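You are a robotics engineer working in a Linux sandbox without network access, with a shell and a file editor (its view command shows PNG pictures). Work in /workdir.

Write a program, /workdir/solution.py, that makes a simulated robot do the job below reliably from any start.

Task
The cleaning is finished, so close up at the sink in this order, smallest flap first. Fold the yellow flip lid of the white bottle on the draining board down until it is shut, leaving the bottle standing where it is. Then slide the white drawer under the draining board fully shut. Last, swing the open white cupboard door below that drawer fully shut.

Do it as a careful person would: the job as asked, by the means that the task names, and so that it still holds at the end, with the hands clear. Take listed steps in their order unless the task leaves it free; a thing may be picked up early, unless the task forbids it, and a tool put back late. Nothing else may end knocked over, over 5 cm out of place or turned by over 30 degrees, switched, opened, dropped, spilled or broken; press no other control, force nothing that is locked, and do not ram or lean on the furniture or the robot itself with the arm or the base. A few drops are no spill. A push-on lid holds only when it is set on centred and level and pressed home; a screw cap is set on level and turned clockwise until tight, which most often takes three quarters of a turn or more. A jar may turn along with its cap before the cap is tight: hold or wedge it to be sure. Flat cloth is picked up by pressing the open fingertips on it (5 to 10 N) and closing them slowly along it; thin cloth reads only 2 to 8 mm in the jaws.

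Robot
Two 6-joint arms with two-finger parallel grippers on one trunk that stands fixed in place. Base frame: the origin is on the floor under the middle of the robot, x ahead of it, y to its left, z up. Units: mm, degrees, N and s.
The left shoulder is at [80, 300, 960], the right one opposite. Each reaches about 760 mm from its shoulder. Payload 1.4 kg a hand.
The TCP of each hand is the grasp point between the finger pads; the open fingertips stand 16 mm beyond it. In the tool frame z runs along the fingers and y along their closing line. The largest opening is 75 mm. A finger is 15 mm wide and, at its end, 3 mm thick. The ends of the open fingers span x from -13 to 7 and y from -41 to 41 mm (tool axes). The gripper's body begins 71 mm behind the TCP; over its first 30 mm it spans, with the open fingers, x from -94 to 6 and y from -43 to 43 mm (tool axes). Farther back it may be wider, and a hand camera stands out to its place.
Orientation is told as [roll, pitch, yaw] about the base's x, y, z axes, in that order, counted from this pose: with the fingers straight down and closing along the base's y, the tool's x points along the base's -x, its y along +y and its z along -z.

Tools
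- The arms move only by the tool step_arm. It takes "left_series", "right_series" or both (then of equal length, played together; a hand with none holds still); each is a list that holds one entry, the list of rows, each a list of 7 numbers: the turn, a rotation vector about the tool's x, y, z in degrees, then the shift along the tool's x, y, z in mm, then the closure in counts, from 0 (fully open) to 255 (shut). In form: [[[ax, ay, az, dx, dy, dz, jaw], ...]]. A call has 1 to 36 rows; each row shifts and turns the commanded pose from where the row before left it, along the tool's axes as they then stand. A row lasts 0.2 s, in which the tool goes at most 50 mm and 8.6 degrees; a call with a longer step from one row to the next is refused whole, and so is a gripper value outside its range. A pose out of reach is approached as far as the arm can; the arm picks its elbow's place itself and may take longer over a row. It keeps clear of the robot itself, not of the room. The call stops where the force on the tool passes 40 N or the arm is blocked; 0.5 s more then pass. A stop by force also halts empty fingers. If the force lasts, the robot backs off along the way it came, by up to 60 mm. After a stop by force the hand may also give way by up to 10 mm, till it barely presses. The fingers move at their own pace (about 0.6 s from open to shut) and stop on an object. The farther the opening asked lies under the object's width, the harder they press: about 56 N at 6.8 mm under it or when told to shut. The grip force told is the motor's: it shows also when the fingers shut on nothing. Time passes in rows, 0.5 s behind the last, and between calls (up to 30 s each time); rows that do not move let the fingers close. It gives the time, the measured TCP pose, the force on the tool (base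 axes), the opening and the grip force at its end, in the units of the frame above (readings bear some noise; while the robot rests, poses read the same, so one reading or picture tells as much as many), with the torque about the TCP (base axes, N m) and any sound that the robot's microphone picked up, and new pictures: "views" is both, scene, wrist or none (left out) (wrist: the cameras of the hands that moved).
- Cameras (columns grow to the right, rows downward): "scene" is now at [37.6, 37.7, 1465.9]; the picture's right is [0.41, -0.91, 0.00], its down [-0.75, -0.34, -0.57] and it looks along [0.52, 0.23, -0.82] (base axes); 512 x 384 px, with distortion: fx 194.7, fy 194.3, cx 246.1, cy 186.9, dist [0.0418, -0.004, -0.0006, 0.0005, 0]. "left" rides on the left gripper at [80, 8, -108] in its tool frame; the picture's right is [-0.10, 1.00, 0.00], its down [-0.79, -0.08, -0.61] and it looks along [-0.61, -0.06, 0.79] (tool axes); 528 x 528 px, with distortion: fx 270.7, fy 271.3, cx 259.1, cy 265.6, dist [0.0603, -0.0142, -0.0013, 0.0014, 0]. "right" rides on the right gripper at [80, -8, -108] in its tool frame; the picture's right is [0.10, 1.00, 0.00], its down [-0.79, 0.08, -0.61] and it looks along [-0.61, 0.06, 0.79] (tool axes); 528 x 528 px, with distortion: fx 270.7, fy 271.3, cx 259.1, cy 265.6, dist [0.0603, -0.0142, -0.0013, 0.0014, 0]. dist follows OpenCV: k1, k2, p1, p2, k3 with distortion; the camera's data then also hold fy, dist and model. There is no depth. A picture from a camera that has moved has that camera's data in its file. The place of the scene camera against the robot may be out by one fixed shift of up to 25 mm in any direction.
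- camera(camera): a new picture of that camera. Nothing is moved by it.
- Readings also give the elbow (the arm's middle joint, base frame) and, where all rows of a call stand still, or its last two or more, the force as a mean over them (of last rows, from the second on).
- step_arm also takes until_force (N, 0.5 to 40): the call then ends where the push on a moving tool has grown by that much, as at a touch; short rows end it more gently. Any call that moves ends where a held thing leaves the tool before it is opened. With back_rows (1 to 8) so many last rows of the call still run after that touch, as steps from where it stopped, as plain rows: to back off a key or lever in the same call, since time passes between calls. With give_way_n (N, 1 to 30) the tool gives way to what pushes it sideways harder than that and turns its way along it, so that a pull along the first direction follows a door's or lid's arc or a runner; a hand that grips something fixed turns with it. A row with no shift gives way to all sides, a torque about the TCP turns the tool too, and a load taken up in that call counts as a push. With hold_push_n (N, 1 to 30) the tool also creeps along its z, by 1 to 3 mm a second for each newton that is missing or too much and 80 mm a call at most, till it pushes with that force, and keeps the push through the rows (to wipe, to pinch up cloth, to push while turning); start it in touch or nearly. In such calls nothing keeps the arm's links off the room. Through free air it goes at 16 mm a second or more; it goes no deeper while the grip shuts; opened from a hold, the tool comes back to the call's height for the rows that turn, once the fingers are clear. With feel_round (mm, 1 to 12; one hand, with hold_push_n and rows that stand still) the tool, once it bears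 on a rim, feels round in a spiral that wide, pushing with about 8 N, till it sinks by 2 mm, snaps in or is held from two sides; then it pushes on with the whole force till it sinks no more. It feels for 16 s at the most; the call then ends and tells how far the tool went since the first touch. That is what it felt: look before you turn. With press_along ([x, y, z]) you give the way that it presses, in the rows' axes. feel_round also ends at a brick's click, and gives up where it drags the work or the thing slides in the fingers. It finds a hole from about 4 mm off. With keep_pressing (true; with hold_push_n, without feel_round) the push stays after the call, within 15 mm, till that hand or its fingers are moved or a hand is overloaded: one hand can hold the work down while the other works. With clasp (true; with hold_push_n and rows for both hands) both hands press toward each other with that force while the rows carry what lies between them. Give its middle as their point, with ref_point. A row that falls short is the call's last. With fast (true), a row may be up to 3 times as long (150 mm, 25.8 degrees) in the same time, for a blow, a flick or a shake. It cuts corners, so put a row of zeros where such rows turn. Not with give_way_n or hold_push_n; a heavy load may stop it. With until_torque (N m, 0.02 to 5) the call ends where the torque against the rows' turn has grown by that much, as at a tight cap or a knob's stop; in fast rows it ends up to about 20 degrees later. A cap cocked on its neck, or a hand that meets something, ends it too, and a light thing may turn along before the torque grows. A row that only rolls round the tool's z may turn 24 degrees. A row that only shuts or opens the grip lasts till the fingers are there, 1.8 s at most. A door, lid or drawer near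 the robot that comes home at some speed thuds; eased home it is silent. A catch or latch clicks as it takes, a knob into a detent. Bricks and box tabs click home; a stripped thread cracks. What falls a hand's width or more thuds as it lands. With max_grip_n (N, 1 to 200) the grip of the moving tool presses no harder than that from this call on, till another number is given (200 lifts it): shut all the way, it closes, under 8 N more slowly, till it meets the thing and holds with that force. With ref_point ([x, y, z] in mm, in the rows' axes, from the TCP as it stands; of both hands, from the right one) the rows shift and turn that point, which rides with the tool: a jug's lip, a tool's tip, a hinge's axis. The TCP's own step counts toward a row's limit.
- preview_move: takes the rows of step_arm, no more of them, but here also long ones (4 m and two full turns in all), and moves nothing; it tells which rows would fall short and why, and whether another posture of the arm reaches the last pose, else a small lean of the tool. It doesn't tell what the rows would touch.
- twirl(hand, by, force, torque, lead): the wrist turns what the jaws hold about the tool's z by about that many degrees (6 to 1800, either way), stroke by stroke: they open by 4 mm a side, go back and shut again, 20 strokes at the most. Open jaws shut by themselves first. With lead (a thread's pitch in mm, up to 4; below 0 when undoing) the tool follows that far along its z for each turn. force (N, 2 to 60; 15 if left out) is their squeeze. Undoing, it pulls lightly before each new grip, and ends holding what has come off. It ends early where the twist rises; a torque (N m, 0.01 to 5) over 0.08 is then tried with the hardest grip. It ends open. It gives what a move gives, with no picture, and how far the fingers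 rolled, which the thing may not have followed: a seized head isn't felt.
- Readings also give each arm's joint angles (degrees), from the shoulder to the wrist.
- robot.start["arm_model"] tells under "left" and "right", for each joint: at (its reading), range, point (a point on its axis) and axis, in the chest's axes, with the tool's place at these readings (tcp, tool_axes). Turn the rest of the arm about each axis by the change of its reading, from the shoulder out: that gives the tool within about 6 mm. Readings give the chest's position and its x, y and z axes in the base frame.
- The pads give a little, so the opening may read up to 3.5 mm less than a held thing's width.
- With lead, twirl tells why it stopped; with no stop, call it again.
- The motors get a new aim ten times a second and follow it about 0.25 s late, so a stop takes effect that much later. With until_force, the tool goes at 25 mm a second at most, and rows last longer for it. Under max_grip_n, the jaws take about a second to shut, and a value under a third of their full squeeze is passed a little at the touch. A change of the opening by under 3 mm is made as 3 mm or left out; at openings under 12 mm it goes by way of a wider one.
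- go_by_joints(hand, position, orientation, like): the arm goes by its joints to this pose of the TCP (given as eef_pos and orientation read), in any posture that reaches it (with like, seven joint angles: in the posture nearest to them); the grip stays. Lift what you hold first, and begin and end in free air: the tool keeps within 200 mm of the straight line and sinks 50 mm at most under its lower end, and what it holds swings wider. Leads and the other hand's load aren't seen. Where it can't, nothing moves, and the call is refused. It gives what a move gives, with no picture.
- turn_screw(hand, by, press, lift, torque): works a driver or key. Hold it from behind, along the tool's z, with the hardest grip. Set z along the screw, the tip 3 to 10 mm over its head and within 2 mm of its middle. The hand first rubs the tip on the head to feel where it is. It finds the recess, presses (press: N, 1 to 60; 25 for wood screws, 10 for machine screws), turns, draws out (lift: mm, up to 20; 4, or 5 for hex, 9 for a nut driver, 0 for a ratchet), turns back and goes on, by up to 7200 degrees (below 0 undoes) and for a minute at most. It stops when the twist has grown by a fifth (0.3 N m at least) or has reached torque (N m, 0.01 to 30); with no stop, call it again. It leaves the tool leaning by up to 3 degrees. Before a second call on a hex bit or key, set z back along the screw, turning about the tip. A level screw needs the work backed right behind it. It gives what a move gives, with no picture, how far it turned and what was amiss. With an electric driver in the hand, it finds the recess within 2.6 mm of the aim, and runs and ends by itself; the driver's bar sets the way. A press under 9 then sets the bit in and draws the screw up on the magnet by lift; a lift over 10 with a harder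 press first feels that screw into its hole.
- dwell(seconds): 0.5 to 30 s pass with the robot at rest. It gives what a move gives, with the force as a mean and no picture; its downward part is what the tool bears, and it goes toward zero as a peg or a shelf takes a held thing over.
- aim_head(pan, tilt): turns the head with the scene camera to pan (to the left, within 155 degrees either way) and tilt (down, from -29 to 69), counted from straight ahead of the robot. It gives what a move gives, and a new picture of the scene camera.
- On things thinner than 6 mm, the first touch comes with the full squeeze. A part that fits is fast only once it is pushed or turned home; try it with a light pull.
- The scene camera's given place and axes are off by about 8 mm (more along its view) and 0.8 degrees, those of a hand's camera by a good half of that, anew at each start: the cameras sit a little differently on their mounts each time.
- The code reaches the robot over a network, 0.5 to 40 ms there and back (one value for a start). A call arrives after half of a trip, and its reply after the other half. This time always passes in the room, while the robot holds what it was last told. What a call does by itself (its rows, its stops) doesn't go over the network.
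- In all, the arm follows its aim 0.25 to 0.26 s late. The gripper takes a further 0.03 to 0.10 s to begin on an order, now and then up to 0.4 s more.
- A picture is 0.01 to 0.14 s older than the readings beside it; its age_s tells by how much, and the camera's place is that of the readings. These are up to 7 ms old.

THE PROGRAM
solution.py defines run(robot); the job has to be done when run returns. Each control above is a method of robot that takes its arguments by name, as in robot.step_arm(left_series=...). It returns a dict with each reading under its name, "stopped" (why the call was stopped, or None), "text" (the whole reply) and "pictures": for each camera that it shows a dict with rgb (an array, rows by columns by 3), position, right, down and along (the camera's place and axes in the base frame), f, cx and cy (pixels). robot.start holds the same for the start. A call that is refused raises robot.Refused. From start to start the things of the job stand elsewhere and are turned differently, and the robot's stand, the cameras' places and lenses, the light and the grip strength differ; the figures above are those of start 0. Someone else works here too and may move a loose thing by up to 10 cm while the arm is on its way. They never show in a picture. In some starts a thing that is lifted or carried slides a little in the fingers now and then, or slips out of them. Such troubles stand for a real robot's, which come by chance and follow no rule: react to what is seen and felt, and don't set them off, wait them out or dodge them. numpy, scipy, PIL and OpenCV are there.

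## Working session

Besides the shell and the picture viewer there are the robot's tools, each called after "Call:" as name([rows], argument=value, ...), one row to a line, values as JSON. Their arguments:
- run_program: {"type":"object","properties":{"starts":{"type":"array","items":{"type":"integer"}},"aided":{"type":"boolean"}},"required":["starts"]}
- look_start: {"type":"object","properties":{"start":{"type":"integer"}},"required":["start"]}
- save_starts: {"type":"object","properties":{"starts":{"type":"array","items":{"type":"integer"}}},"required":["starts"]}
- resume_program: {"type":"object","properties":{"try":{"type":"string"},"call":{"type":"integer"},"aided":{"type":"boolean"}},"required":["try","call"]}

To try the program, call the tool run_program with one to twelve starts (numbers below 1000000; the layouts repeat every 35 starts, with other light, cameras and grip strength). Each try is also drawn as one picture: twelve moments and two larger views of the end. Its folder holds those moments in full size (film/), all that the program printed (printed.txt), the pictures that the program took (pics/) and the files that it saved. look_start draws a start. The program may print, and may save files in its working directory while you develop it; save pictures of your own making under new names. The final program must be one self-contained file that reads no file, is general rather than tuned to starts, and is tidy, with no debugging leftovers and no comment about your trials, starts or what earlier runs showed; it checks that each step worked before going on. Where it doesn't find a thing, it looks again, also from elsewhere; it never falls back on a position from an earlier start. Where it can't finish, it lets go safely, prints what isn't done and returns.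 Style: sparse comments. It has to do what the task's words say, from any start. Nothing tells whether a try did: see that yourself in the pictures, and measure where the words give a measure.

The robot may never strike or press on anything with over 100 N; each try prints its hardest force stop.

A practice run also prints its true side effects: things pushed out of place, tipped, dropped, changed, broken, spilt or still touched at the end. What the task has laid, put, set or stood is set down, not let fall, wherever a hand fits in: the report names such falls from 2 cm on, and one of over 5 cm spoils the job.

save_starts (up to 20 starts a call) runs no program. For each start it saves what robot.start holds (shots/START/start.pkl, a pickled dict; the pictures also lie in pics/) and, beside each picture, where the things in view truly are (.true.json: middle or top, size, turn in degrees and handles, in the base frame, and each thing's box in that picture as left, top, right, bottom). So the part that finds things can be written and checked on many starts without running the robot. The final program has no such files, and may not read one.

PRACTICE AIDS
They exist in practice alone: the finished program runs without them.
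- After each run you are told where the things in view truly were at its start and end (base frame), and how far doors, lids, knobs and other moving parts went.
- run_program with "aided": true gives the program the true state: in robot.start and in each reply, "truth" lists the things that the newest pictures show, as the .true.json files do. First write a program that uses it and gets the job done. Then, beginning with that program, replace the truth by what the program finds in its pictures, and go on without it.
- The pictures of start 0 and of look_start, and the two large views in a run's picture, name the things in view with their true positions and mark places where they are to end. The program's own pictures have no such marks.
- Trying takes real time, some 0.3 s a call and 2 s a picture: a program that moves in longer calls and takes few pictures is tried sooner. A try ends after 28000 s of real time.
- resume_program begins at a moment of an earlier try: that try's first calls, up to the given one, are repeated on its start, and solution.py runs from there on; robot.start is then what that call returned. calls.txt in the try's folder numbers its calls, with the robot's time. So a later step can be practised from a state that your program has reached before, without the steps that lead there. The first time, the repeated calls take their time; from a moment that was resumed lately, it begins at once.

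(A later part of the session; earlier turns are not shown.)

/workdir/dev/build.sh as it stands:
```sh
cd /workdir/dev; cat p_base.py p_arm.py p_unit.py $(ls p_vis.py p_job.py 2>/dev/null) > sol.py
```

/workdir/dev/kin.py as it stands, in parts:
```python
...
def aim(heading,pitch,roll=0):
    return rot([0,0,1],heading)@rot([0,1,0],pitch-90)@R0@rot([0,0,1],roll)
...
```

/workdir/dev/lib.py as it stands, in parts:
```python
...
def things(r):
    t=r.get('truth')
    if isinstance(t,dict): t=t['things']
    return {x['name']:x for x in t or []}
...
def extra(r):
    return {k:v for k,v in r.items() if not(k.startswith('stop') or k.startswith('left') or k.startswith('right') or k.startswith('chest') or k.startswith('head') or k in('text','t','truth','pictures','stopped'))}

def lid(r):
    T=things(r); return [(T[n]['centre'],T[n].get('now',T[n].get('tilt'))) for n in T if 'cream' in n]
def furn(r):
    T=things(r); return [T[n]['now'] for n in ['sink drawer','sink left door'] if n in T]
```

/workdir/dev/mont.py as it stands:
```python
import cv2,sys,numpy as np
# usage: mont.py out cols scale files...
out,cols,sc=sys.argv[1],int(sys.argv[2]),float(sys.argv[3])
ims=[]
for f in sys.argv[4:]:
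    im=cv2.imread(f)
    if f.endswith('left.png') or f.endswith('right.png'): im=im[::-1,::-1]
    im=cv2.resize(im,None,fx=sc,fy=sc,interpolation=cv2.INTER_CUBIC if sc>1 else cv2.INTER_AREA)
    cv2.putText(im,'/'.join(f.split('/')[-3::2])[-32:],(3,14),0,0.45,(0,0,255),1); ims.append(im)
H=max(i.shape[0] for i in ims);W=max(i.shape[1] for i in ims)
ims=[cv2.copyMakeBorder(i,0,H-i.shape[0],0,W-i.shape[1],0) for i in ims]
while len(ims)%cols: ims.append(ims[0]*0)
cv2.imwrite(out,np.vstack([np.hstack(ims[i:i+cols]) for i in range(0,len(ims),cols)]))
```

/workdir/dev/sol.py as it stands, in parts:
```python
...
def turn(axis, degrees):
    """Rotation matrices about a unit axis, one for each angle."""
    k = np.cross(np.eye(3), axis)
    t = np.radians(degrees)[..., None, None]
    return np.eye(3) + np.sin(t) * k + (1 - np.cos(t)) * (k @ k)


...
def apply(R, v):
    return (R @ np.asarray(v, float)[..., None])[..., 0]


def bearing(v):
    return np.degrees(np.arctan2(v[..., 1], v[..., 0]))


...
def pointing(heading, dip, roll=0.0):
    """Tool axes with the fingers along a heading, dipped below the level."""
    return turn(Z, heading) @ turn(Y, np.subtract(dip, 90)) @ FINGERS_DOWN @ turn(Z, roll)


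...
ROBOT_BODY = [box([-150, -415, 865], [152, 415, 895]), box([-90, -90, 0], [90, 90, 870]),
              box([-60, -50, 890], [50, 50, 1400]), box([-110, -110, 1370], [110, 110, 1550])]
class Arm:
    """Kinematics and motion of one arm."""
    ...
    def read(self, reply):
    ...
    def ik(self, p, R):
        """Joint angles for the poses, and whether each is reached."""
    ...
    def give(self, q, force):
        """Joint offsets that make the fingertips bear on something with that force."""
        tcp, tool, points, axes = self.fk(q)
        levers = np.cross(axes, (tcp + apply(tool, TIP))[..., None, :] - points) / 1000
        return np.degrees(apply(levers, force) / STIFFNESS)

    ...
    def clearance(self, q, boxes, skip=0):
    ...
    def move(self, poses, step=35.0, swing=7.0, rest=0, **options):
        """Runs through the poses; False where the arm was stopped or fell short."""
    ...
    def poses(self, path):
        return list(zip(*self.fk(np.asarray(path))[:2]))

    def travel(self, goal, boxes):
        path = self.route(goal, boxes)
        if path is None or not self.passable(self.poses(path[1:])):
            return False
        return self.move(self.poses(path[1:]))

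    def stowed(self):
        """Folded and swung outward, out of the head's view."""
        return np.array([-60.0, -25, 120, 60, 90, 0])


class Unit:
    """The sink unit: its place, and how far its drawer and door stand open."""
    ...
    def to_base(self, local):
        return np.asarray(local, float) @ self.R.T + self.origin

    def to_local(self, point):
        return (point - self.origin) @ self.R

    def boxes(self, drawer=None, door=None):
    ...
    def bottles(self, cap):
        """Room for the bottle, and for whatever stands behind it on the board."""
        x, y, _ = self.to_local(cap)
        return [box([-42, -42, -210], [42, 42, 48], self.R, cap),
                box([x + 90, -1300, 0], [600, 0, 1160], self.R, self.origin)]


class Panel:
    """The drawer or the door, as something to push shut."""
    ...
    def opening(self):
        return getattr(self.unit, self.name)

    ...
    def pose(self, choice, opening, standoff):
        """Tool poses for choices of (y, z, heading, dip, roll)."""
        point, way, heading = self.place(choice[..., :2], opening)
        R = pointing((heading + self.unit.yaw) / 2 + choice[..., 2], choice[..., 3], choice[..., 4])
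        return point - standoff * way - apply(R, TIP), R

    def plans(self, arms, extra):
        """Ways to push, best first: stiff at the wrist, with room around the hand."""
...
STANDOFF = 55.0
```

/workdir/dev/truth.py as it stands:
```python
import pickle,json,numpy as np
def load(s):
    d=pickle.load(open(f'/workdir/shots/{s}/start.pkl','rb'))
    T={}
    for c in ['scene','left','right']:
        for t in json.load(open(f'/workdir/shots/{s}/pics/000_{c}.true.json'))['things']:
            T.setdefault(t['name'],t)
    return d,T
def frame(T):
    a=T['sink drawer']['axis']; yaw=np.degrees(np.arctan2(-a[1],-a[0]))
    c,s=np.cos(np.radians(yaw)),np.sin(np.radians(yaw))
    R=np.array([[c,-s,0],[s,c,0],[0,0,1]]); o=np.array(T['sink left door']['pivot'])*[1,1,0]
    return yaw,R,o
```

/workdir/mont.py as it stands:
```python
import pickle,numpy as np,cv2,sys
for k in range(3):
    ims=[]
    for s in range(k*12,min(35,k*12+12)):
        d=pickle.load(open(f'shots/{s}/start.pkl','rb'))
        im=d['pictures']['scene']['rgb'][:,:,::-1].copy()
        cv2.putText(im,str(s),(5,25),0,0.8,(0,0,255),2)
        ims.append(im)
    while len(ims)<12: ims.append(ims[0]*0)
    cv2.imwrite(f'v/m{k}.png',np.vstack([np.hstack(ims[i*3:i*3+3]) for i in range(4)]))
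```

```bash
cd /workdir; cat > dev/p_job.py <<'E'

PAD = np.array([7.0, 0.0, 6.0])  # the spot under the fingers that bears on the lid
FOLD = np.array([[-60, 30], [-18, 30], [-6, 27], [3, 22], [6, 19]], float)
PRESS_SPOT = (6.0, 11.0)


class Cap:
    """The bottle's cap: the middle of its top, the way its lid folds, and the lid's angle."""

    def __init__(self, top, heading, angle):
        self.top, self.heading, self.angle = np.array(top, float), heading, angle

    def tcp(self, R, across, above, back=0.0):
        way = turn(Z, self.heading) @ X
        return self.top + across * way + above * Z - apply(R, PAD + back * Z)


def lid_plans(arms, unit, cap):
    found = []
    choices = np.array(list(itertools.product(range(-110, 111, 5), (10, 7, 4, 2, 0, -3, -6))), float)
    R = pointing(cap.heading + choices[:, 0], choices[:, 1])
    for arm in arms:
        good = np.ones(len(choices), bool)
        for spot in ((*FOLD[0], 0), (*FOLD[-1], 0), (*PRESS_SPOT, 0), (-20, 30, 150)):
            q, reached = arm.ik(cap.tcp(R, *spot), R)
            good &= reached & (arm.clearance(q, unit.boxes() + ROBOT_BODY) > 25)
        slant = np.abs(choices[:, 0])
        cost = (10 - choices[:, 1]) + np.abs(slant - 80) / 10 + np.maximum(slant - 90, 0) / 3 + np.abs(q[:, 4] - 90) / 20
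        found += [(cost[i], arm, R[i], choices[i]) for i in np.flatnonzero(good)]
    return sorted(found, key=lambda plan: plan[0])


def settle(arm, p, R, tries=2, **options):
    ok = arm.move([(p, R)], step=15, **options)
    for _ in range(tries):
        miss = p - arm.p
        if not ok or np.linalg.norm(miss) < 2.5:
            break
        ok = arm.move([(arm.aim[0] + miss, R)], rest=1, **options)
    return ok


def bear(arm, force):
    """Bears on what the fingertips touch with that force for a moment, and lets up again."""
    start = arm.aim
    q0, reached = arm.ik(*start)
    q0 = q0 if reached else arm.q
    ramp = arm.poses(q0 + np.linspace(0, 1, 9)[1:, None] * arm.give(arm.q, force))
    up = arm.rows(ramp, 20, 4)
    return ramp
E
sh dev/build.sh
cat > solution.py <<'E'
import sys
sys.path.insert(0,'/workdir/dev')
from sol import *
from lib import things,lid,furn,extra
import truth
np.set_printoptions(precision=1,suppress=True,linewidth=200)
def press(arm,force):
    start=arm.aim
    q0,ok=arm.ik(*start); q0=q0 if ok else arm.q
    ramp=arm.poses(q0+np.linspace(0,1,9)[1:,None]*arm.give(arm.q,force))
    rows=arm.rows(ramp,20,4); arm.aim=ramp[-1]
    rows+=[[0]*6+[255]]*3+arm.rows(ramp[-2::-1]+[start],30,6); arm.aim=start
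    arm.read(arm.robot.step_arm(**{arm.hand+'_series':[rows]},views='wrist'))
    return arm.reply
def run(robot):
    T=things(robot.start); yaw,S,o=truth.frame(T)
    unit=Unit(o,yaw,60,20)
    arms=[Arm(robot,h) for h in ('left','right')]
    for a in arms:
        q=a.ik(a.p+[-20,0,40],a.R)[0]; s=a.stowed(); f=s.copy(); f[0]=0
        print(a.move(a.poses([q,*np.linspace(q,f,6)[1:],*np.linspace(f,s,8)[1:]])))
    c=unit.to_base([0,-300,0]); r=robot.aim_head(pan=float(bearing(c)),tilt=52)
    T.update(things(r))
    cap=Cap(np.array(T['cream cleaner flip lid']['pivot'])+S@[0,20,-2],yaw+90,100)
    _,arm,R,ch=lid_plans(arms,unit,cap)[0]; print(arm.hand,ch,'cap',cap.top)
    print(arm.travel(arm.ik(cap.tcp(R,-20,30,150),R)[0],unit.boxes()+unit.bottles(cap.top)))
    robot.camera(camera=arm.hand)
    settle(arm,cap.tcp(R,-30,30,60),R); robot.camera(camera=arm.hand)
    arm.move([(cap.tcp(R,*FOLD[0],40),R)]); settle(arm,cap.tcp(R,*FOLD[0]),R); r=robot.camera(camera=arm.hand)
    print('start',arm.p-cap.tcp(R,*FOLD[0]),lid(r))
    arm.move([(cap.tcp(R,*f),R) for f in FOLD[1:]],step=6,views='wrist'); print('fold',arm.p-cap.tcp(R,*FOLD[-1]),lid(arm.reply))
    settle(arm,cap.tcp(R,*FOLD[-1]),R,views='wrist'); print('hover',arm.p-cap.tcp(R,*FOLD[-1]),lid(arm.reply))
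    arm.move([(arm.aim[0]+(cap.tcp(R,*PRESS_SPOT)-arm.p)*[0,0,1]-[0,0,8],R)],step=5,views='wrist'); print('touch',arm.p-cap.tcp(R,*PRESS_SPOT),lid(arm.reply))
    for F in (4,6,8,10,12,15,18,22):
        r=press(arm,-F*Z); print('F',F,arm.p-cap.tcp(R,*PRESS_SPOT),lid(r),extra(r),r['stopped'])
        if r.get('heard') or r['stopped']: break
    arm.move([(cap.tcp(R,6,30),R),(cap.tcp(R,0,30,50),R)],step=15,views='wrist')
    arm.move([(cap.tcp(R,0,30,150),R)])
    extra_boxes=unit.bottles(cap.top)
    for name in ('drawer','door'):
        P=Panel(unit,name)
        c,g,a,ch=P.plans(arms,extra_boxes)[0]
        if a is not arm: print('stow',arm.travel(arm.stowed(),unit.boxes()+extra_boxes))
        arm=a
        q,ok=arm.ik(*P.pose(ch,P.opening(),STANDOFF))
        ok=arm.travel(q,unit.boxes()+extra_boxes); print(name,arm.hand,ch,ok,[ (k,v) for k,v in arm.reply.items() if 'short' in k])
        if not ok: return
        robot.camera(camera=arm.hand)
        full=P.opening()
        for op,so in [(full,10),(full*.7,0),(full*.4,0),(full*.2,0),(full*.1,0),(0,0),(0,-8),(0,-16)]:
            ok=arm.move([P.pose(ch,op,so)],step=6,until_force=20,views='wrist')
            print('  ',round(op),so,ok,unit.to_local(arm.tip),arm.force@S,furn(arm.reply),extra(arm.reply),arm.reply['stopped'])
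            if not ok: break
        arm.move([P.pose(ch,0,STANDOFF)],step=15,views='wrist')
        setattr(unit,name,0)
    print('stow',arm.travel(arm.stowed(),unit.boxes()+extra_boxes))
    robot.camera(camera='scene')
E
```

```text
(no output)
```

Call:
run_program(starts=[24,8,12], aided=true)

```text
start 24: the program ran to its end; ended at 118 s after 58 calls; force stops 0; side effects: none; picture: runs/009_start24/film.png
truly, at the start (base frame, mm): cream cleaner flip lid middle [776.0, -171.0, 1085.0], turned to 100.0 degrees (shut 0.0, open 150.0); sink drawer middle [737.0, -154.0, 734.0], slid to 60.0 (shut 0.0, open 334.0); sink left door middle [629.0, -33.0, 390.0], turned to 20.0 degrees (shut 0.0, open 95.0); dish brush middle [712.0, -270.0, 724.0], turned 135.0 degrees; sink middle door middle [385.0, -375.0, 467.0], turned to 0.0 degrees (shut 0.0, open 95.0); cream cleaner middle [795.0, -152.0, 962.0], turned 135.0 degrees
truly, at the end (base frame, mm): cream cleaner flip lid middle [776.0, -173.0, 1084.0], turned to 104.6 degrees (shut 0.0, open 150.0); sink drawer middle [779.0, -196.0, 734.0], slid to 0.0 (shut 0.0, open 334.0); sink left door middle [671.0, -89.0, 390.0], turned to 0.0 degrees (shut 0.0, open 95.0); tap spout middle [465.0, -784.0, 1055.0], turned to 0.0 degrees (shut -65.0, open 15.0)
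truly, parts that move: cream cleaner flip lid turns from 0 (shut) to 150 (open) degrees: 100 at the start, 97.9 to 104.6 on the way, 104.6 at the end; sink drawer slides from 0 (shut) to 334 (open) mm: 60 at the start, -0 to 60 on the way, 0 at the end; sink left door turns from 0 (shut) to 95 (open) degrees: 20 at the start, 0 to 20 on the way, 0 at the end; sink middle door turns from 0 (shut) to 95 (open) degrees: 0 at the start, 0 to 0 on the way, 0 at the end; tap spout turns from -65 (shut) to 15 (open) degrees: 0 at the start, 0 to 0 on the way, 0 at the end; bike cleaner trigger turns from 0 (shut) to 22 (open) degrees: -0 at the start, -0 to -0 on the way, -0 at the end; chain oil button slides from 0 (shut) to 4 (open) mm: -0 at the start, -0 to -0 on the way, -0 at the end; glass cleaner trigger turns from 0 (shut) to 22 (open) degrees: -0 at the start, -0 to -0 on the way, -0 at the end
152.0, 962.0], 0)]
hover [-0.3  0.6  4.8] [([777.0, -171.0, 1085.0], 97.9), ([795.0, -152.0, 962.0], 0)]
touch [-0.4  3.2  0.3] [([776.0, -172.0, 1085.0], 100.8), ([795.0, -152.0, 962.0], 0)]
F 4 [  1.2   3.5 -21. ] [([775.0, -173.0, 1084.0], 103.6), ([795.0, -152.0, 962.0], 0)] {} None
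F 6 [  1.7   3.2 -20.7] [([775.0, -173.0, 1085.0], 103.4), ([795.0, -152.0, 962.0], 0)] {} None
F 8 [  1.5   3.9 -21.4] [([775.0, -173.0, 1084.0], 103.6), ([795.0, -152.0, 962.0], 0)] {} None
F 10 [  1.8   2.9 -20.5] [([775.0, -173.0, 1085.0], 103.4), ([795.0, -152.0, 962.0], 0)] {} None
F 12 [  2.3   3.8 -21.2] [([776.0, -173.0, 1085.0], 103.2), ([795.0, -152.0, 962.0], 0)] {} None
F 15 [  1.5   4.4 -20.7] [([776.0, -173.0, 1085.0], 103.1), ([795.0, -152.0, 962.0], 0)] {} None
F 18 [  1.7   4.  -20.1] [([776.0, -173.0, 1085.0], 103.2), ([795.0, -152.0, 962.0], 0)] {} None
F 22 [  2.8   5.1 -27.9] [([786.0, -169.0, 1087.0], 102.9), ([800.0, -150.0, 963.0], 3)] {} stopped in row 17 (right hand): the arm was blocked (hand on something outside); the commanded pose is now the measured one
stow True
drawer left [-305.  780.   15.   10.  -80.] True []
   60 10 True [ -71.  -302.   788.6] [-6.   0.4  6.3] [60.0, 20.0] {} None
   42 0 True [ -43.1 -301.1  788.3] [-7.4 -0.4  3.7] [40.7, 20.0] {} None
   24 0 True [ -24.3 -301.   788.1] [-7.  -0.6  4.1] [21.9, 20.0] {} None
   12 0 True [ -12.6 -300.7  788.3] [-6.4 -0.4  4.1] [0.3, 20.0] {'heard': 'thud'} None
   6 0 True [  -6.8 -300.4  788.7] [-5.4  0.   4.2] [0.3, 20.0] {} None
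   0 0 True [  -2.4 -300.3  788.5] [-12.1  -0.4   5.8] [-0.0, 20.0] {} None
   0 -8 False [  -2.7 -300.   788.8] [-2.3  0.6  0.1] [0.0, 20.0] {} stopped in row 2 (left hand): the force on the tool changed by as much as was asked; the commanded pose now lies on the row's line, as far along as the tool got
stow True
door right [-290.  630.   30.   20.    0.] True []
   20 10 True [-112.1 -293.7  624.6] [-0.4  2.8 -2.8] [0.0, 20.0] {} None
   14 0 True [ -75.2 -306.6  622.2] [-0.6  4.7 -5.1] [0.0, 14.1] {} None
   8 0 True [ -45.4 -311.5  623.7] [-1.6 -0.8  1.4] [0.0, 8.6] {} None
   4 0 True [ -24.8 -312.9  625. ] [-0.5  1.6  0.8] [0.0, 4.8] {} None
   2 0 True [ -13.3 -313.4  626.8] [-1.3 -1.3  1.2] [0.0, 0.0] {'heard': 'click'} None
   0 0 True [  -4.3 -313.4  627.9] [-1.2 -2.5  3.5] [0.0, 0.0] {} None
   0 -8 True [   1.8 -311.6  628.6] [-3.2 -3.2  3.9] [0.0, -0.0] {} None
   0 -16 True [   2.5 -309.   627.2] [-4.6 -4.3  5.2] [0.0, -0.0] {} None
stow True

start 8: the program ran to its end; ended at 90 s after 56 calls; force stops 0; side effects: none; picture: runs/009_start8/film.png
truly, at the start (base frame, mm): cream cleaner flip lid middle [481.0, 513.0, 1085.0], turned to 100.0 degrees (shut 0.0, open 150.0); sink drawer middle [472.0, 419.0, 734.0], slid to 60.0 (shut 0.0, open 334.0); sink left door middle [351.0, 311.0, 390.0], turned to 20.0 degrees (shut 0.0, open 95.0); sink plug middle [327.0, 444.0, 719.0], turned -135.0 degrees; dish brush middle [589.0, 394.0, 724.0], turned -135.0 degrees; bike cleaner middle [640.0, 606.0, 1001.0], turned -55.0 degrees; glass cleaner middle [538.0, 681.0, 961.0], turned -55.0 degrees; bike cleaner trigger middle [615.0, 589.0, 1096.0], turned to -0.0 degrees (shut 0.0, open 22.0); chain oil middle [753.0, 534.0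, 970.0], turned -55.0 degrees
truly, at the end (base frame, mm): cream cleaner flip lid middle [462.0, 532.0, 1071.0], turned to 5.3 degrees (shut 0.0, open 150.0); sink drawer middle [514.0, 461.0, 734.0], slid to 0.0 (shut 0.0, open 334.0); sink left door middle [407.0, 353.0, 390.0], turned to -0.0 degrees (shut 0.0, open 95.0); cream cleaner middle [462.0, 532.0, 962.0], turned -135.0 degrees; glass cleaner trigger middle [513.0, 663.0, 1016.0], turned to -0.0 degrees (shut 0.0, open 22.0); dresser right drawer middle [167.0, 816.0, 750.0], slid to 0.0 (shut 0.0, open 322.0); descaler spray trigger middle [62.0, 891.0, 1062.0], turned to -0.0 degrees (shut 0.0, open 22.0); descaler spray middle [87.0, 908.0, 1000.0], turned -55.0 degrees; glass cleaner middle [538.0, 681.0, 961.0], turned -55.0 degrees
truly, parts that move: cream cleaner flip lid turns from 0 (shut) to 150 (open) degrees: 100 at the start, 5.2 to 100 on the way, 5.3 at the end; sink drawer slides from 0 (shut) to 334 (open) mm: 60 at the start, -0 to 60 on the way, 0 at the end; sink left door turns from 0 (shut) to 95 (open) degrees: 20 at the start, 0 to 20 on the way, -0 at the end; bike cleaner trigger turns from 0 (shut) to 22 (open) degrees: -0 at the start, -0 to -0 on the way, -0 at the end; dresser right drawer slides from 0 (shut) to 322 (open) mm: 0 at the start, 0 to 0 on the way, 0 at the end; descaler spray trigger turns from 0 (shut) to 22 (open) degrees: -0 at the start, -0 to -0 on the way, -0 at the end; glass cleaner trigger turns from 0 (shut) to 22 (open) degrees: -0 at the start, -0 to -0 on the way, -0 at the end; chain oil button slides from 0 (shut) to 4 (open) mm: -0 at the start, -0 to -0 on the way, -0 at the end
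True
True
left [-80.  10.] cap [ 461.9  532.1 1064. ]
True
start [1.5 0.2 2.6] [([481.0, 513.0, 1085.0], 100.0), ([462.0, 532.0, 962.0], 0)]
fold [ 2.4 -1.4 -2.5] [([463.0, 532.0, 1075.0], 15.1), ([462.0, 532.0, 962.0], 0)]
hover [-0.6  1.   0.8] [([463.0, 532.0, 1075.0], 15.0), ([462.0, 532.0, 962.0], 0)]
touch [-1.   1.  -0.3] [([462.0, 532.0, 1071.0], 5.2), ([462.0, 532.0, 962.0], 0)]
F 4 [-0.6  0.5 -0.5] [([462.0, 532.0, 1071.0], 5.3), ([462.0, 532.0, 962.0], 0)] {} None
F 6 [-0.2  0.2 -0.8] [([462.0, 532.0, 1071.0], 5.2), ([462.0, 532.0, 962.0], 0)] {} None
F 8 [-0.1  0.2 -0.5] [([462.0, 532.0, 1071.0], 5.2), ([462.0, 532.0, 962.0], 0)] {} None
F 10 [-0.4  0.2 -0.5] [([462.0, 532.0, 1071.0], 5.2), ([462.0, 532.0, 962.0], 0)] {} None
F 12 [-0.9  1.2 -0.4] [([462.0, 532.0, 1071.0], 5.2), ([462.0, 532.0, 962.0], 0)] {} None
F 15 [-0.6  2.1 -0.4] [([462.0, 532.0, 1071.0], 5.2), ([462.0, 532.0, 962.0], 0)] {} None
F 18 [-0.6  1.7 -0.4] [([462.0, 532.0, 1071.0], 5.2), ([462.0, 532.0, 962.0], 0)] {} None
F 22 [-0.5  2.3 -0.6] [([462.0, 532.0, 1071.0], 5.2), ([462.0, 532.0, 962.0], 0)] {} None
drawer left [-335.  760.  -15.   20.   80.] True []
   60 10 True [ -70.7 -337.6  764.7] [-1.6 -0.6  1.2] [60.0, 20.0] {} None
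   42 0 True [ -47.1 -338.   764.2] [-3.   1.7  3.7] [46.3, 20.0] {} None
   24 0 True [ -30.1 -337.9  763.4] [-5.4  1.7  4.2] [29.3, 20.0] {} None
   12 0 True [ -13.5 -335.8  763.5] [-1.6  1.3  3.1] [0.2, 20.0] {'heard': 'thud'} None
   6 0 True [  -7.5 -334.5  762.7] [-1.6  1.1  1.1] [0.2, 20.0] {} None
   0 0 True [  -1.3 -335.1  763.4] [-1.5  0.9  1.2] [0.2, 20.0] {} None
   0 -8 True [  -0.3 -334.9  763. ] [-5.9  1.3  3.4] [-0.0, 20.0] {} None
   0 -16 True [   0.3 -334.9  762.4] [-12.7   3.9   5.6] [-0.0, 20.0] {} None
door left [-290.  630.   15.   20.   40.] True []
   20 10 True [-111.8 -265.1  624.5] [-2.3 -1.6 -4.9] [0.0, 20.0] {} None
   14 0 True [ -73.2 -277.6  626.9] [1.2 2.1 1.2] [0.0, 14.4] {} None
   8 0 True [ -42.6 -288.4  630.5] [-2.   2.5  3.2] [0.0, 8.1] {} None
   4 0 True [ -21.5 -292.   632.2] [-2.1  1.7  1.7] [0.0, 1.4] {} None
   2 0 True [ -11.5 -293.   631.9] [-0.7  1.  -0.1] [0.0, 0.0] {'heard': 'click'} None
   0 0 True [  -1.7 -292.7  633.1] [-1.8 -0.2  1.4] [0.0, 0.0] {} None
   0 -8 True [  -0.4 -291.9  632.8] [-8.  -0.4  3.2] [0.0, -0.0] {} None
   0 -16 True [  -0.1 -291.7  632.8] [-10.4   0.4   6.8] [0.0, -0.0] {} None
stow True

start 12: the program ran to its end; ended at 77 s after 51 calls; force stops 1, the hardest at 40 N; side effects: none; picture: runs/009_start12/film.png
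truly, at the start (base frame, mm): cream cleaner flip lid middle [783.0, 223.0, 1085.0], turned to 100.0 degrees (shut 0.0, open 150.0); sink drawer middle [780.0, 163.0, 734.0], slid to 60.0 (shut 0.0, open 334.0); sink left door middle [618.0, 171.0, 390.0], turned to 20.0 degrees (shut 0.0, open 95.0); cream cleaner middle [783.0, 250.0, 962.0], turned -180.0 degrees
truly, at the end (base frame, mm): cream cleaner flip lid middle [783.0, 250.0, 1069.0], turned to -0.0 degrees (shut 0.0, open 150.0); sink drawer middle [840.0, 163.0, 734.0], slid to -0.0 (shut 0.0, open 334.0); sink left door middle [687.0, 162.0, 390.0], turned to 0.0 degrees (shut 0.0, open 95.0)
truly, parts that move: cream cleaner flip lid turns from 0 (shut) to 150 (open) degrees: 100 at the start, -0 to 100 on the way, -0 at the end; sink drawer slides from 0 (shut) to 334 (open) mm: 60 at the start, -0 to 60 on the way, -0 at the end; sink left door turns from 0 (shut) to 95 (open) degrees: 20 at the start, 0 to 20 on the way, 0 at the end; bike cleaner trigger turns from 0 (shut) to 22 (open) degrees: -0 at the start, -0 to -0 on the way, -0 at the end; glass cleaner trigger turns from 0 (shut) to 22 (open) degrees: -0 at the start, -0 to -0 on the way, -0 at the end; chain oil button slides from 0 (shut) to 4 (open) mm: -0 at the start, -0 to -0 on the way, -0 at the end; sink middle door turns from 0 (shut) to 95 (open) degrees: 0 at the start, 0 to 0 on the way, 0 at the end
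True
True
left [-90.   4.] cap [ 783.  250. 1064.]
True
start [ 0.5 -0.6 -2.9] [([783.0, 223.0, 1085.0], 100.0), ([783.0, 250.0, 962.0], 0)]
fold [ 1.5 -6.2 -3.3] [([783.0, 250.0, 1071.0], 4.9), ([783.0, 250.0, 962.0], 0)]
hover [-0.4  1.7 -2.9] [([783.0, 250.0, 1071.0], 5.0), ([783.0, 250.0, 962.0], 0)]
touch [1.7 2.  4.5] [([783.0, 250.0, 1071.0], 4.9), ([783.0, 250.0, 962.0], 0)]
F 4 [0.6 0.5 4.5] [([783.0, 250.0, 1071.0], 4.8), ([783.0, 250.0, 962.0], 0)] {} None
F 6 [0.2 2.3 4.5] [([783.0, 250.0, 1071.0], 4.8), ([783.0, 250.0, 962.0], 0)] {} None
F 8 [-0.1  2.5  3.7] [([783.0, 250.0, 1071.0], 4.9), ([783.0, 250.0, 962.0], 0)] {} None
F 10 [-2.5  3.7  2. ] [([783.0, 250.0, 1069.0], -0.0), ([783.0, 250.0, 962.0], 0)] {'heard': 'click'} None
drawer left [-335.  780.  -15.   10.   80.] True []
   60 10 True [ -70.2 -336.   788.7] [-2.3  0.3  1.6] [60.0, 20.0] {} None
   42 0 True [ -44.1 -336.2  787. ] [-9.3  3.8  6.2] [44.2, 20.0] {} None
   24 0 True [ -25.4 -335.9  787.2] [-6.8  2.9  4.1] [25.8, 20.0] {} None
   12 0 True [  -9.9 -335.   789.3] [-6.2  3.4  4.6] [0.3, 20.0] {'heard': 'thud'} None
   6 0 True [  -5.  -335.7  788.1] [-5.2  2.   2.6] [0.3, 20.0] {} None
   0 0 True [   0.1 -336.   788.2] [-5.9  2.6  3.7] [0.1, 20.0] {} None
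   0 -8 False [   0.6 -336.2  789.3] [ 0.2 -0.6 -0.2] [-0.0, 20.0] {} stopped in row 2 (left hand): the force on the tool changed by as much as was asked; the commanded pose now lies on the row's line, as far along as the tool got
door left [-170.  600.  -15.   30.   80.] True []
   20 10 True [ -65.4 -155.4  601.9] [-2.4  1.1  3.3] [-0.0, 20.0] {} None
   14 0 True [ -38.5 -163.6  604.5] [-3.   0.7  3.3] [-0.0, 12.8] {} None
   8 0 True [ -20.1 -166.7  605. ] [-3.2  1.3  5.1] [-0.0, 6.1] {} None
   4 0 True [  -6.  -169.4  607.6] [-4.8  2.1  4.5] [-0.0, 0.0] {'heard': 'click'} None
   2 0 True [  -2.  -169.1  605.6] [-12.5   1.2  10.5] [-0.0, -0.0] {} None
   0 0 True [  -1.3 -170.2  599.7] [-12.4   2.2  11. ] [-0.0, -0.0] {} None
   0 -8 True [  -0.4 -171.8  592.4] [-12.2   1.8   9.2] [-0.0, -0.0] {} None
   0 -16 False [  -4.3 -173.4  582.7] [-0.3 -0.3  0.3] [-0.0, 0.0] {} stopped in row 2 (left hand): the force on the tool passed its limit at 40 N (the readings are from after the stop); the commanded pose is now the measured one
stow True
```

```bash
cd /workdir; head -8 runs/009_start24/printed.txt; for s in 24 8 12; do ls runs/009_start$s/pics/*.png | xargs -n1 basename | tr '\n' ' ' | cut -c1-260; echo; done
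python3 dev/mont.py v/a.png 4 0.75 $(ls runs/009_start24/pics/*right.png | sed -n '3,6p') $(ls runs/009_start8/pics/*left.png | sed -n '3p;4p;6p;12p') $(ls runs/009_start12/pics/*left.png | sed -n '3p;4p;7p;12p')
```

```text
True
True
right [-40.  -3.] cap [ 795.1 -151.9 1064. ]
True
start [-0.2 -0.3 -1.2] [([776.0, -171.0, 1085.0], 100.0), ([795.0, -152.0, 962.0], 0)]
fold [-1.2 -3.2  2.3] [([776.0, -171.0, 1085.0], 100.0), ([795.0, -152.0, 962.0], 0)]
hover [-0.3  0.6  4.8] [([777.0, -171.0, 1085.0], 97.9), ([795.0, -152.0, 962.0], 0)]
touch [-0.4  3.2  0.3] [([776.0, -172.0, 1085.0], 100.8), ([795.0, -152.0, 962.0], 0)]
000_left.png 000_right.png 000_scene.png 004_scene.png 007_right.png 011_right.png 015_right.png 016_right.png 018_right.png 019_right.png 020_right.png 021_right.png 022_right.png 024_right.png 025_right.png 027_right.png 028_right.png 030_right.png 032_right

000_left.png 000_right.png 000_scene.png 004_scene.png 007_left.png 012_left.png 017_left.png 018_left.png 020_left.png 021_left.png 022_left.png 023_left.png 024_left.png 026_left.png 027_left.png 029_left.png 030_left.png 032_left.png 033_left.png 035_left.p

000_left.png 000_right.png 000_scene.png 004_scene.png 007_left.png 011_left.png 016_left.png 017_left.png 019_left.png 020_left.png 021_left.png 022_left.png 023_left.png 025_left.png 026_left.png 028_left.png 029_left.png 035_left.png 036_left.png 037_left.p
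```

View /workdir/v/a.png

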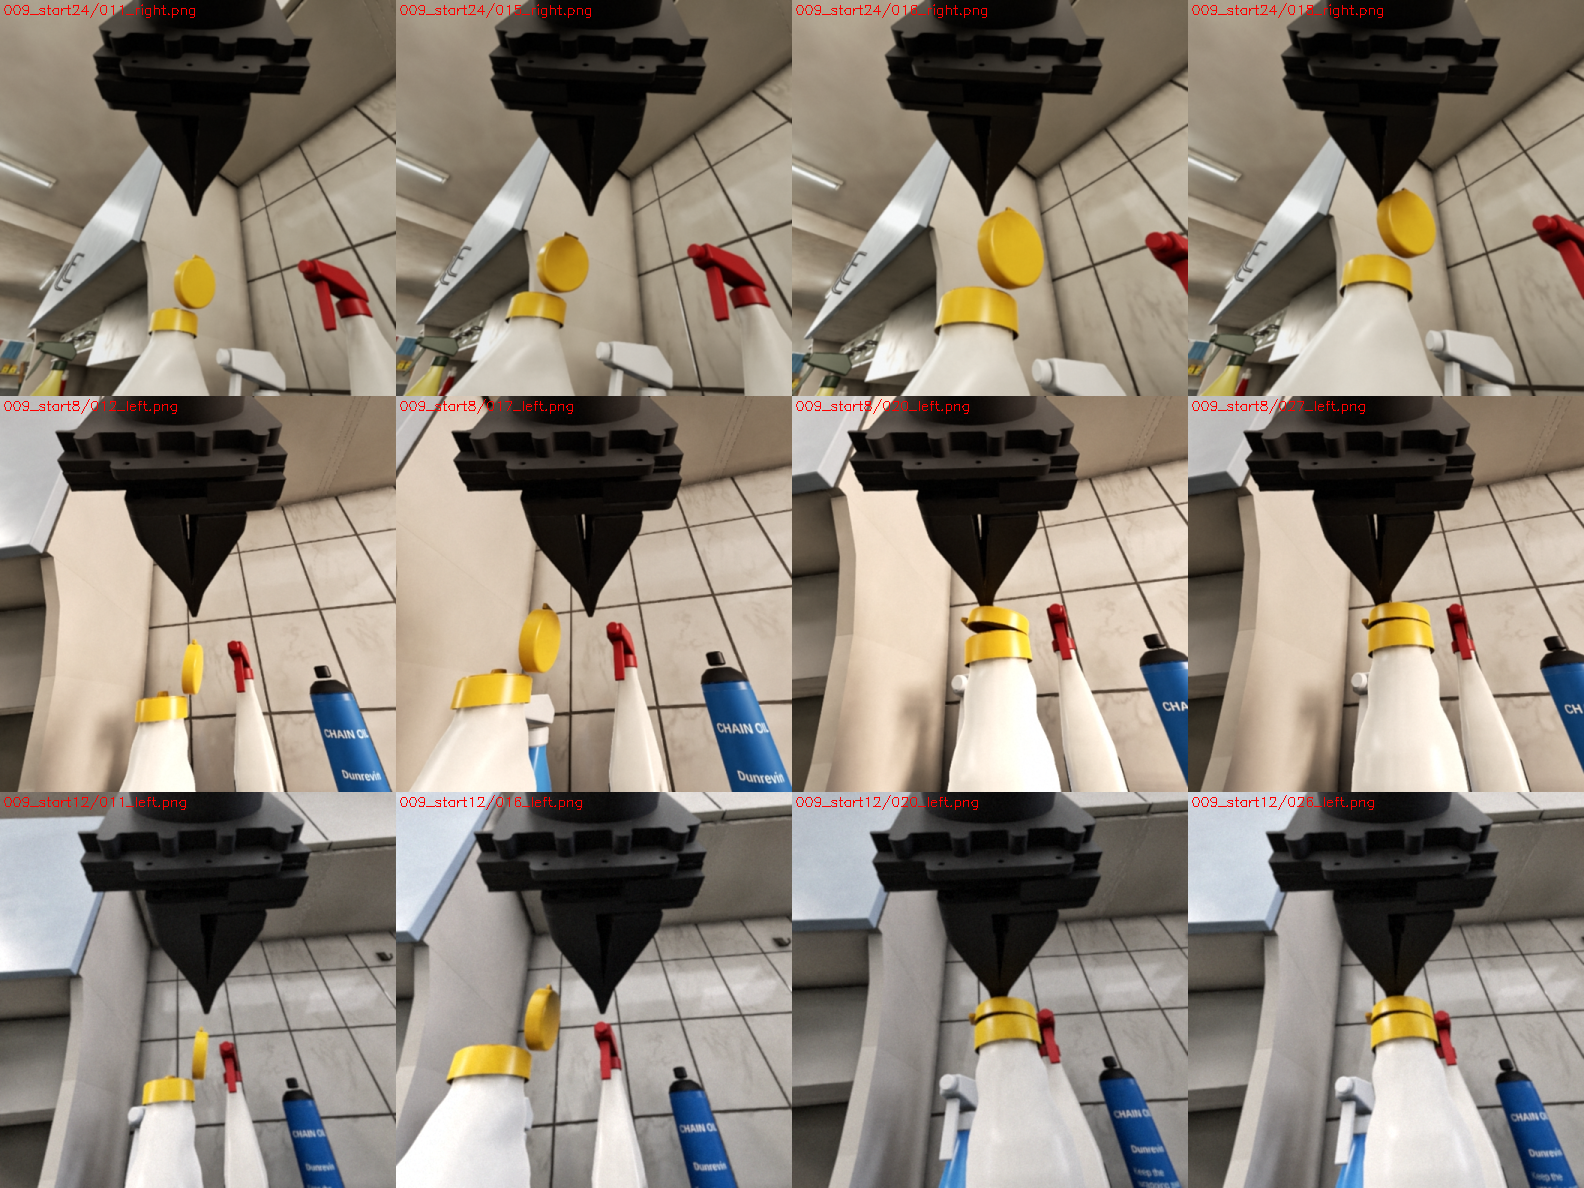

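```bash
cd /workdir; sed -n 14,22p runs/009_start8/calls.txt | tr '\n' ';'; cat > solution.py <<'E'
import sys
sys.path.insert(0,'/workdir/dev')
from sol import *
from lib import things,lid,furn,extra
import truth
np.set_printoptions(precision=1,suppress=True,linewidth=200)
def run(robot):
    d,T=truth.load(8)
    robot.start['arm_model']=d['arm_model']
    arm=Arm(robot,'left'); print(arm.p,arm.q)
    start=arm.aim; q0=arm.q.copy()
    for F in (2,4,6,7):
        ok=arm.move(arm.poses([q0+arm.give(q0,-F*Z)]),step=10,rest=2,views='wrist'); print(F,ok,arm.p,arm.q-q0,arm.force,lid(arm.reply))
    arm.move([start])
    for U in (10,15,20):
        ramp=arm.poses(q0+np.linspace(0,1,9)[1:,None]*arm.give(q0,-28*Z))
        rows=arm.rows(ramp,12,3)
        ok=arm.move(ramp,step=12,swing=3,until_force=U,views='wrist'); print(U,len(rows),arm.reply['stopped'],arm.p,arm.force,lid(arm.reply),arm.heard)
        arm.move([start])
E
```

```text
14 17.8 s step_arm;15 17.8 s camera;16 20.7 s step_arm;17 21.4 s step_arm;18 22.3 s step_arm;19 23.6 s step_arm;20 25.5 s step_arm;21 27.6 s step_arm;22 30.2 s step_arm;
```

Call:
resume_program(try="runs/009_start8", call=20, aided=true)

```text
start 8: the program ran to its end; ended at 53 s after 11 calls; force stops 0; side effects: cream cleaner lid is still touched; picture: runs/010_start8/film.png
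truly, at the start (base frame, mm): cream cleaner flip lid middle [481.0, 513.0, 1085.0], turned to 100.0 degrees (shut 0.0, open 150.0); sink drawer middle [472.0, 419.0, 734.0], slid to 60.0 (shut 0.0, open 334.0); sink left door middle [351.0, 311.0, 390.0], turned to 20.0 degrees (shut 0.0, open 95.0); sink plug middle [327.0, 444.0, 719.0], turned -135.0 degrees; dish brush middle [589.0, 394.0, 724.0], turned -135.0 degrees; bike cleaner middle [640.0, 606.0, 1001.0], turned -55.0 degrees; glass cleaner middle [538.0, 681.0, 961.0], turned -55.0 degrees; bike cleaner trigger middle [615.0, 589.0, 1096.0], turned to -0.0 degrees (shut 0.0, open 22.0); chain oil middle [753.0, 534.0, 970.0], turned -55.0 degrees
truly, at the end (base frame, mm): cream cleaner flip lid middle [462.0, 532.0, 1071.0], turned to 5.1 degrees (shut 0.0, open 150.0); sink drawer middle [472.0, 419.0, 734.0], slid to 60.0 (shut 0.0, open 334.0); sink left door middle [351.0, 311.0, 390.0], turned to 20.0 degrees (shut 0.0, open 95.0); cream cleaner middle [462.0, 532.0, 962.0], turned -135.0 degrees; glass cleaner trigger middle [513.0, 663.0, 1016.0], turned to -0.0 degrees (shut 0.0, open 22.0); bike cleaner trigger middle [615.0, 589.0, 1096.0], turned to -0.0 degrees (shut 0.0, open 22.0); glass cleaner middle [538.0, 681.0, 961.0], turned -55.0 degrees; bike cleaner middle [640.0, 606.0, 1001.0], turned -55.0 degrees; chain oil button middle [753.0, 534.0, 1095.0], slid to -0.0 (shut 0.0, open 4.0); chain oil middle [753.0, 534.0, 970.0], turned -55.0 degrees; steel pot lid middle [407.0, 866.0, 911.0], turned -135.0 degrees; dish brush middle [589.0, 394.0, 724.0], turned -135.0 degrees
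truly, parts that move: cream cleaner flip lid turns from 0 (shut) to 150 (open) degrees: 100 at the start, 4.6 to 100 on the way, 5.1 at the end; sink drawer slides from 0 (shut) to 334 (open) mm: 60 at the start, 60 to 60 on the way, 60 at the end; sink left door turns from 0 (shut) to 95 (open) degrees: 20 at the start, 20 to 20 on the way, 20 at the end; bike cleaner trigger turns from 0 (shut) to 22 (open) degrees: -0 at the start, -0 to -0 on the way, -0 at the end; dresser right drawer slides from 0 (shut) to 322 (open) mm: 0 at the start, 0 to 0 on the way, 0 at the end; descaler spray trigger turns from 0 (shut) to 22 (open) degrees: -0 at the start, -0 to -0 on the way, -0 at the end; chain oil button slides from 0 (shut) to 4 (open) mm: -0 at the start, -0 to -0 on the way, -0 at the end; glass cleaner trigger turns from 0 (shut) to 22 (open) degrees: -0 at the start, -0 to -0 on the way, -0 at the end
[ 454.3  532.9 1082.6] [-19.1  -3.8 120.7 -15.8 125.3   7.4]
2 True [ 453.7  533.6 1081.4] [-0.1  0.   0.   0.2 -0.2  0.1] [ 0.2 -0.4  2.8] [([462.0, 532.0, 1071.0], 5.0), ([462.0, 532.0, 962.0], 0)]
4 True [ 454.   533.8 1080.6] [-0.2  0.   0.1  0.1 -0.5  0. ] [ 2.5 -0.7  5.6] [([462.0, 532.0, 1071.0], 4.8), ([462.0, 532.0, 962.0], 0)]
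6 True [ 453.5  533.9 1079.7] [-0.3  0.   0.2  0.2 -0.6 -0.2] [ 1.2 -1.   5.7] [([462.0, 532.0, 1071.0], 4.7), ([462.0, 532.0, 962.0], 0)]
7 True [ 453.6  533.9 1079.3] [-0.3  0.   0.2  0.2 -0.7 -0.2] [2.1 1.  8.2] [([462.0, 532.0, 1071.0], 4.6), ([462.0, 532.0, 962.0], 0)]
10 21 stopped in row 7 (left hand): the force on the tool changed by as much as was asked; the commanded pose now lies on the row's line, as far along as the tool got [ 455.8  533.1 1084.2] [-1.1  0.6 -2.6] [([462.0, 532.0, 1071.0], 5.3), ([462.0, 532.0, 962.0], 0)] 
15 21 stopped in row 13 (left hand): the force on the tool changed by as much as was asked; the commanded pose now lies on the row's line, as far along as the tool got [ 455.6  534.2 1081.7] [-0.4 -0.5  1. ] [([462.0, 532.0, 1071.0], 5.1), ([462.0, 532.0, 962.0], 0)] 
20 21 stopped in row 17 (left hand): the force on the tool changed by as much as was asked; the commanded pose now lies on the row's line, as far along as the tool got [ 458.8  532.8 1081.3] [-0.2  0.6 -0.4] [([462.0, 532.0, 1071.0], 5.0), ([462.0, 532.0, 962.0], 0)]
```

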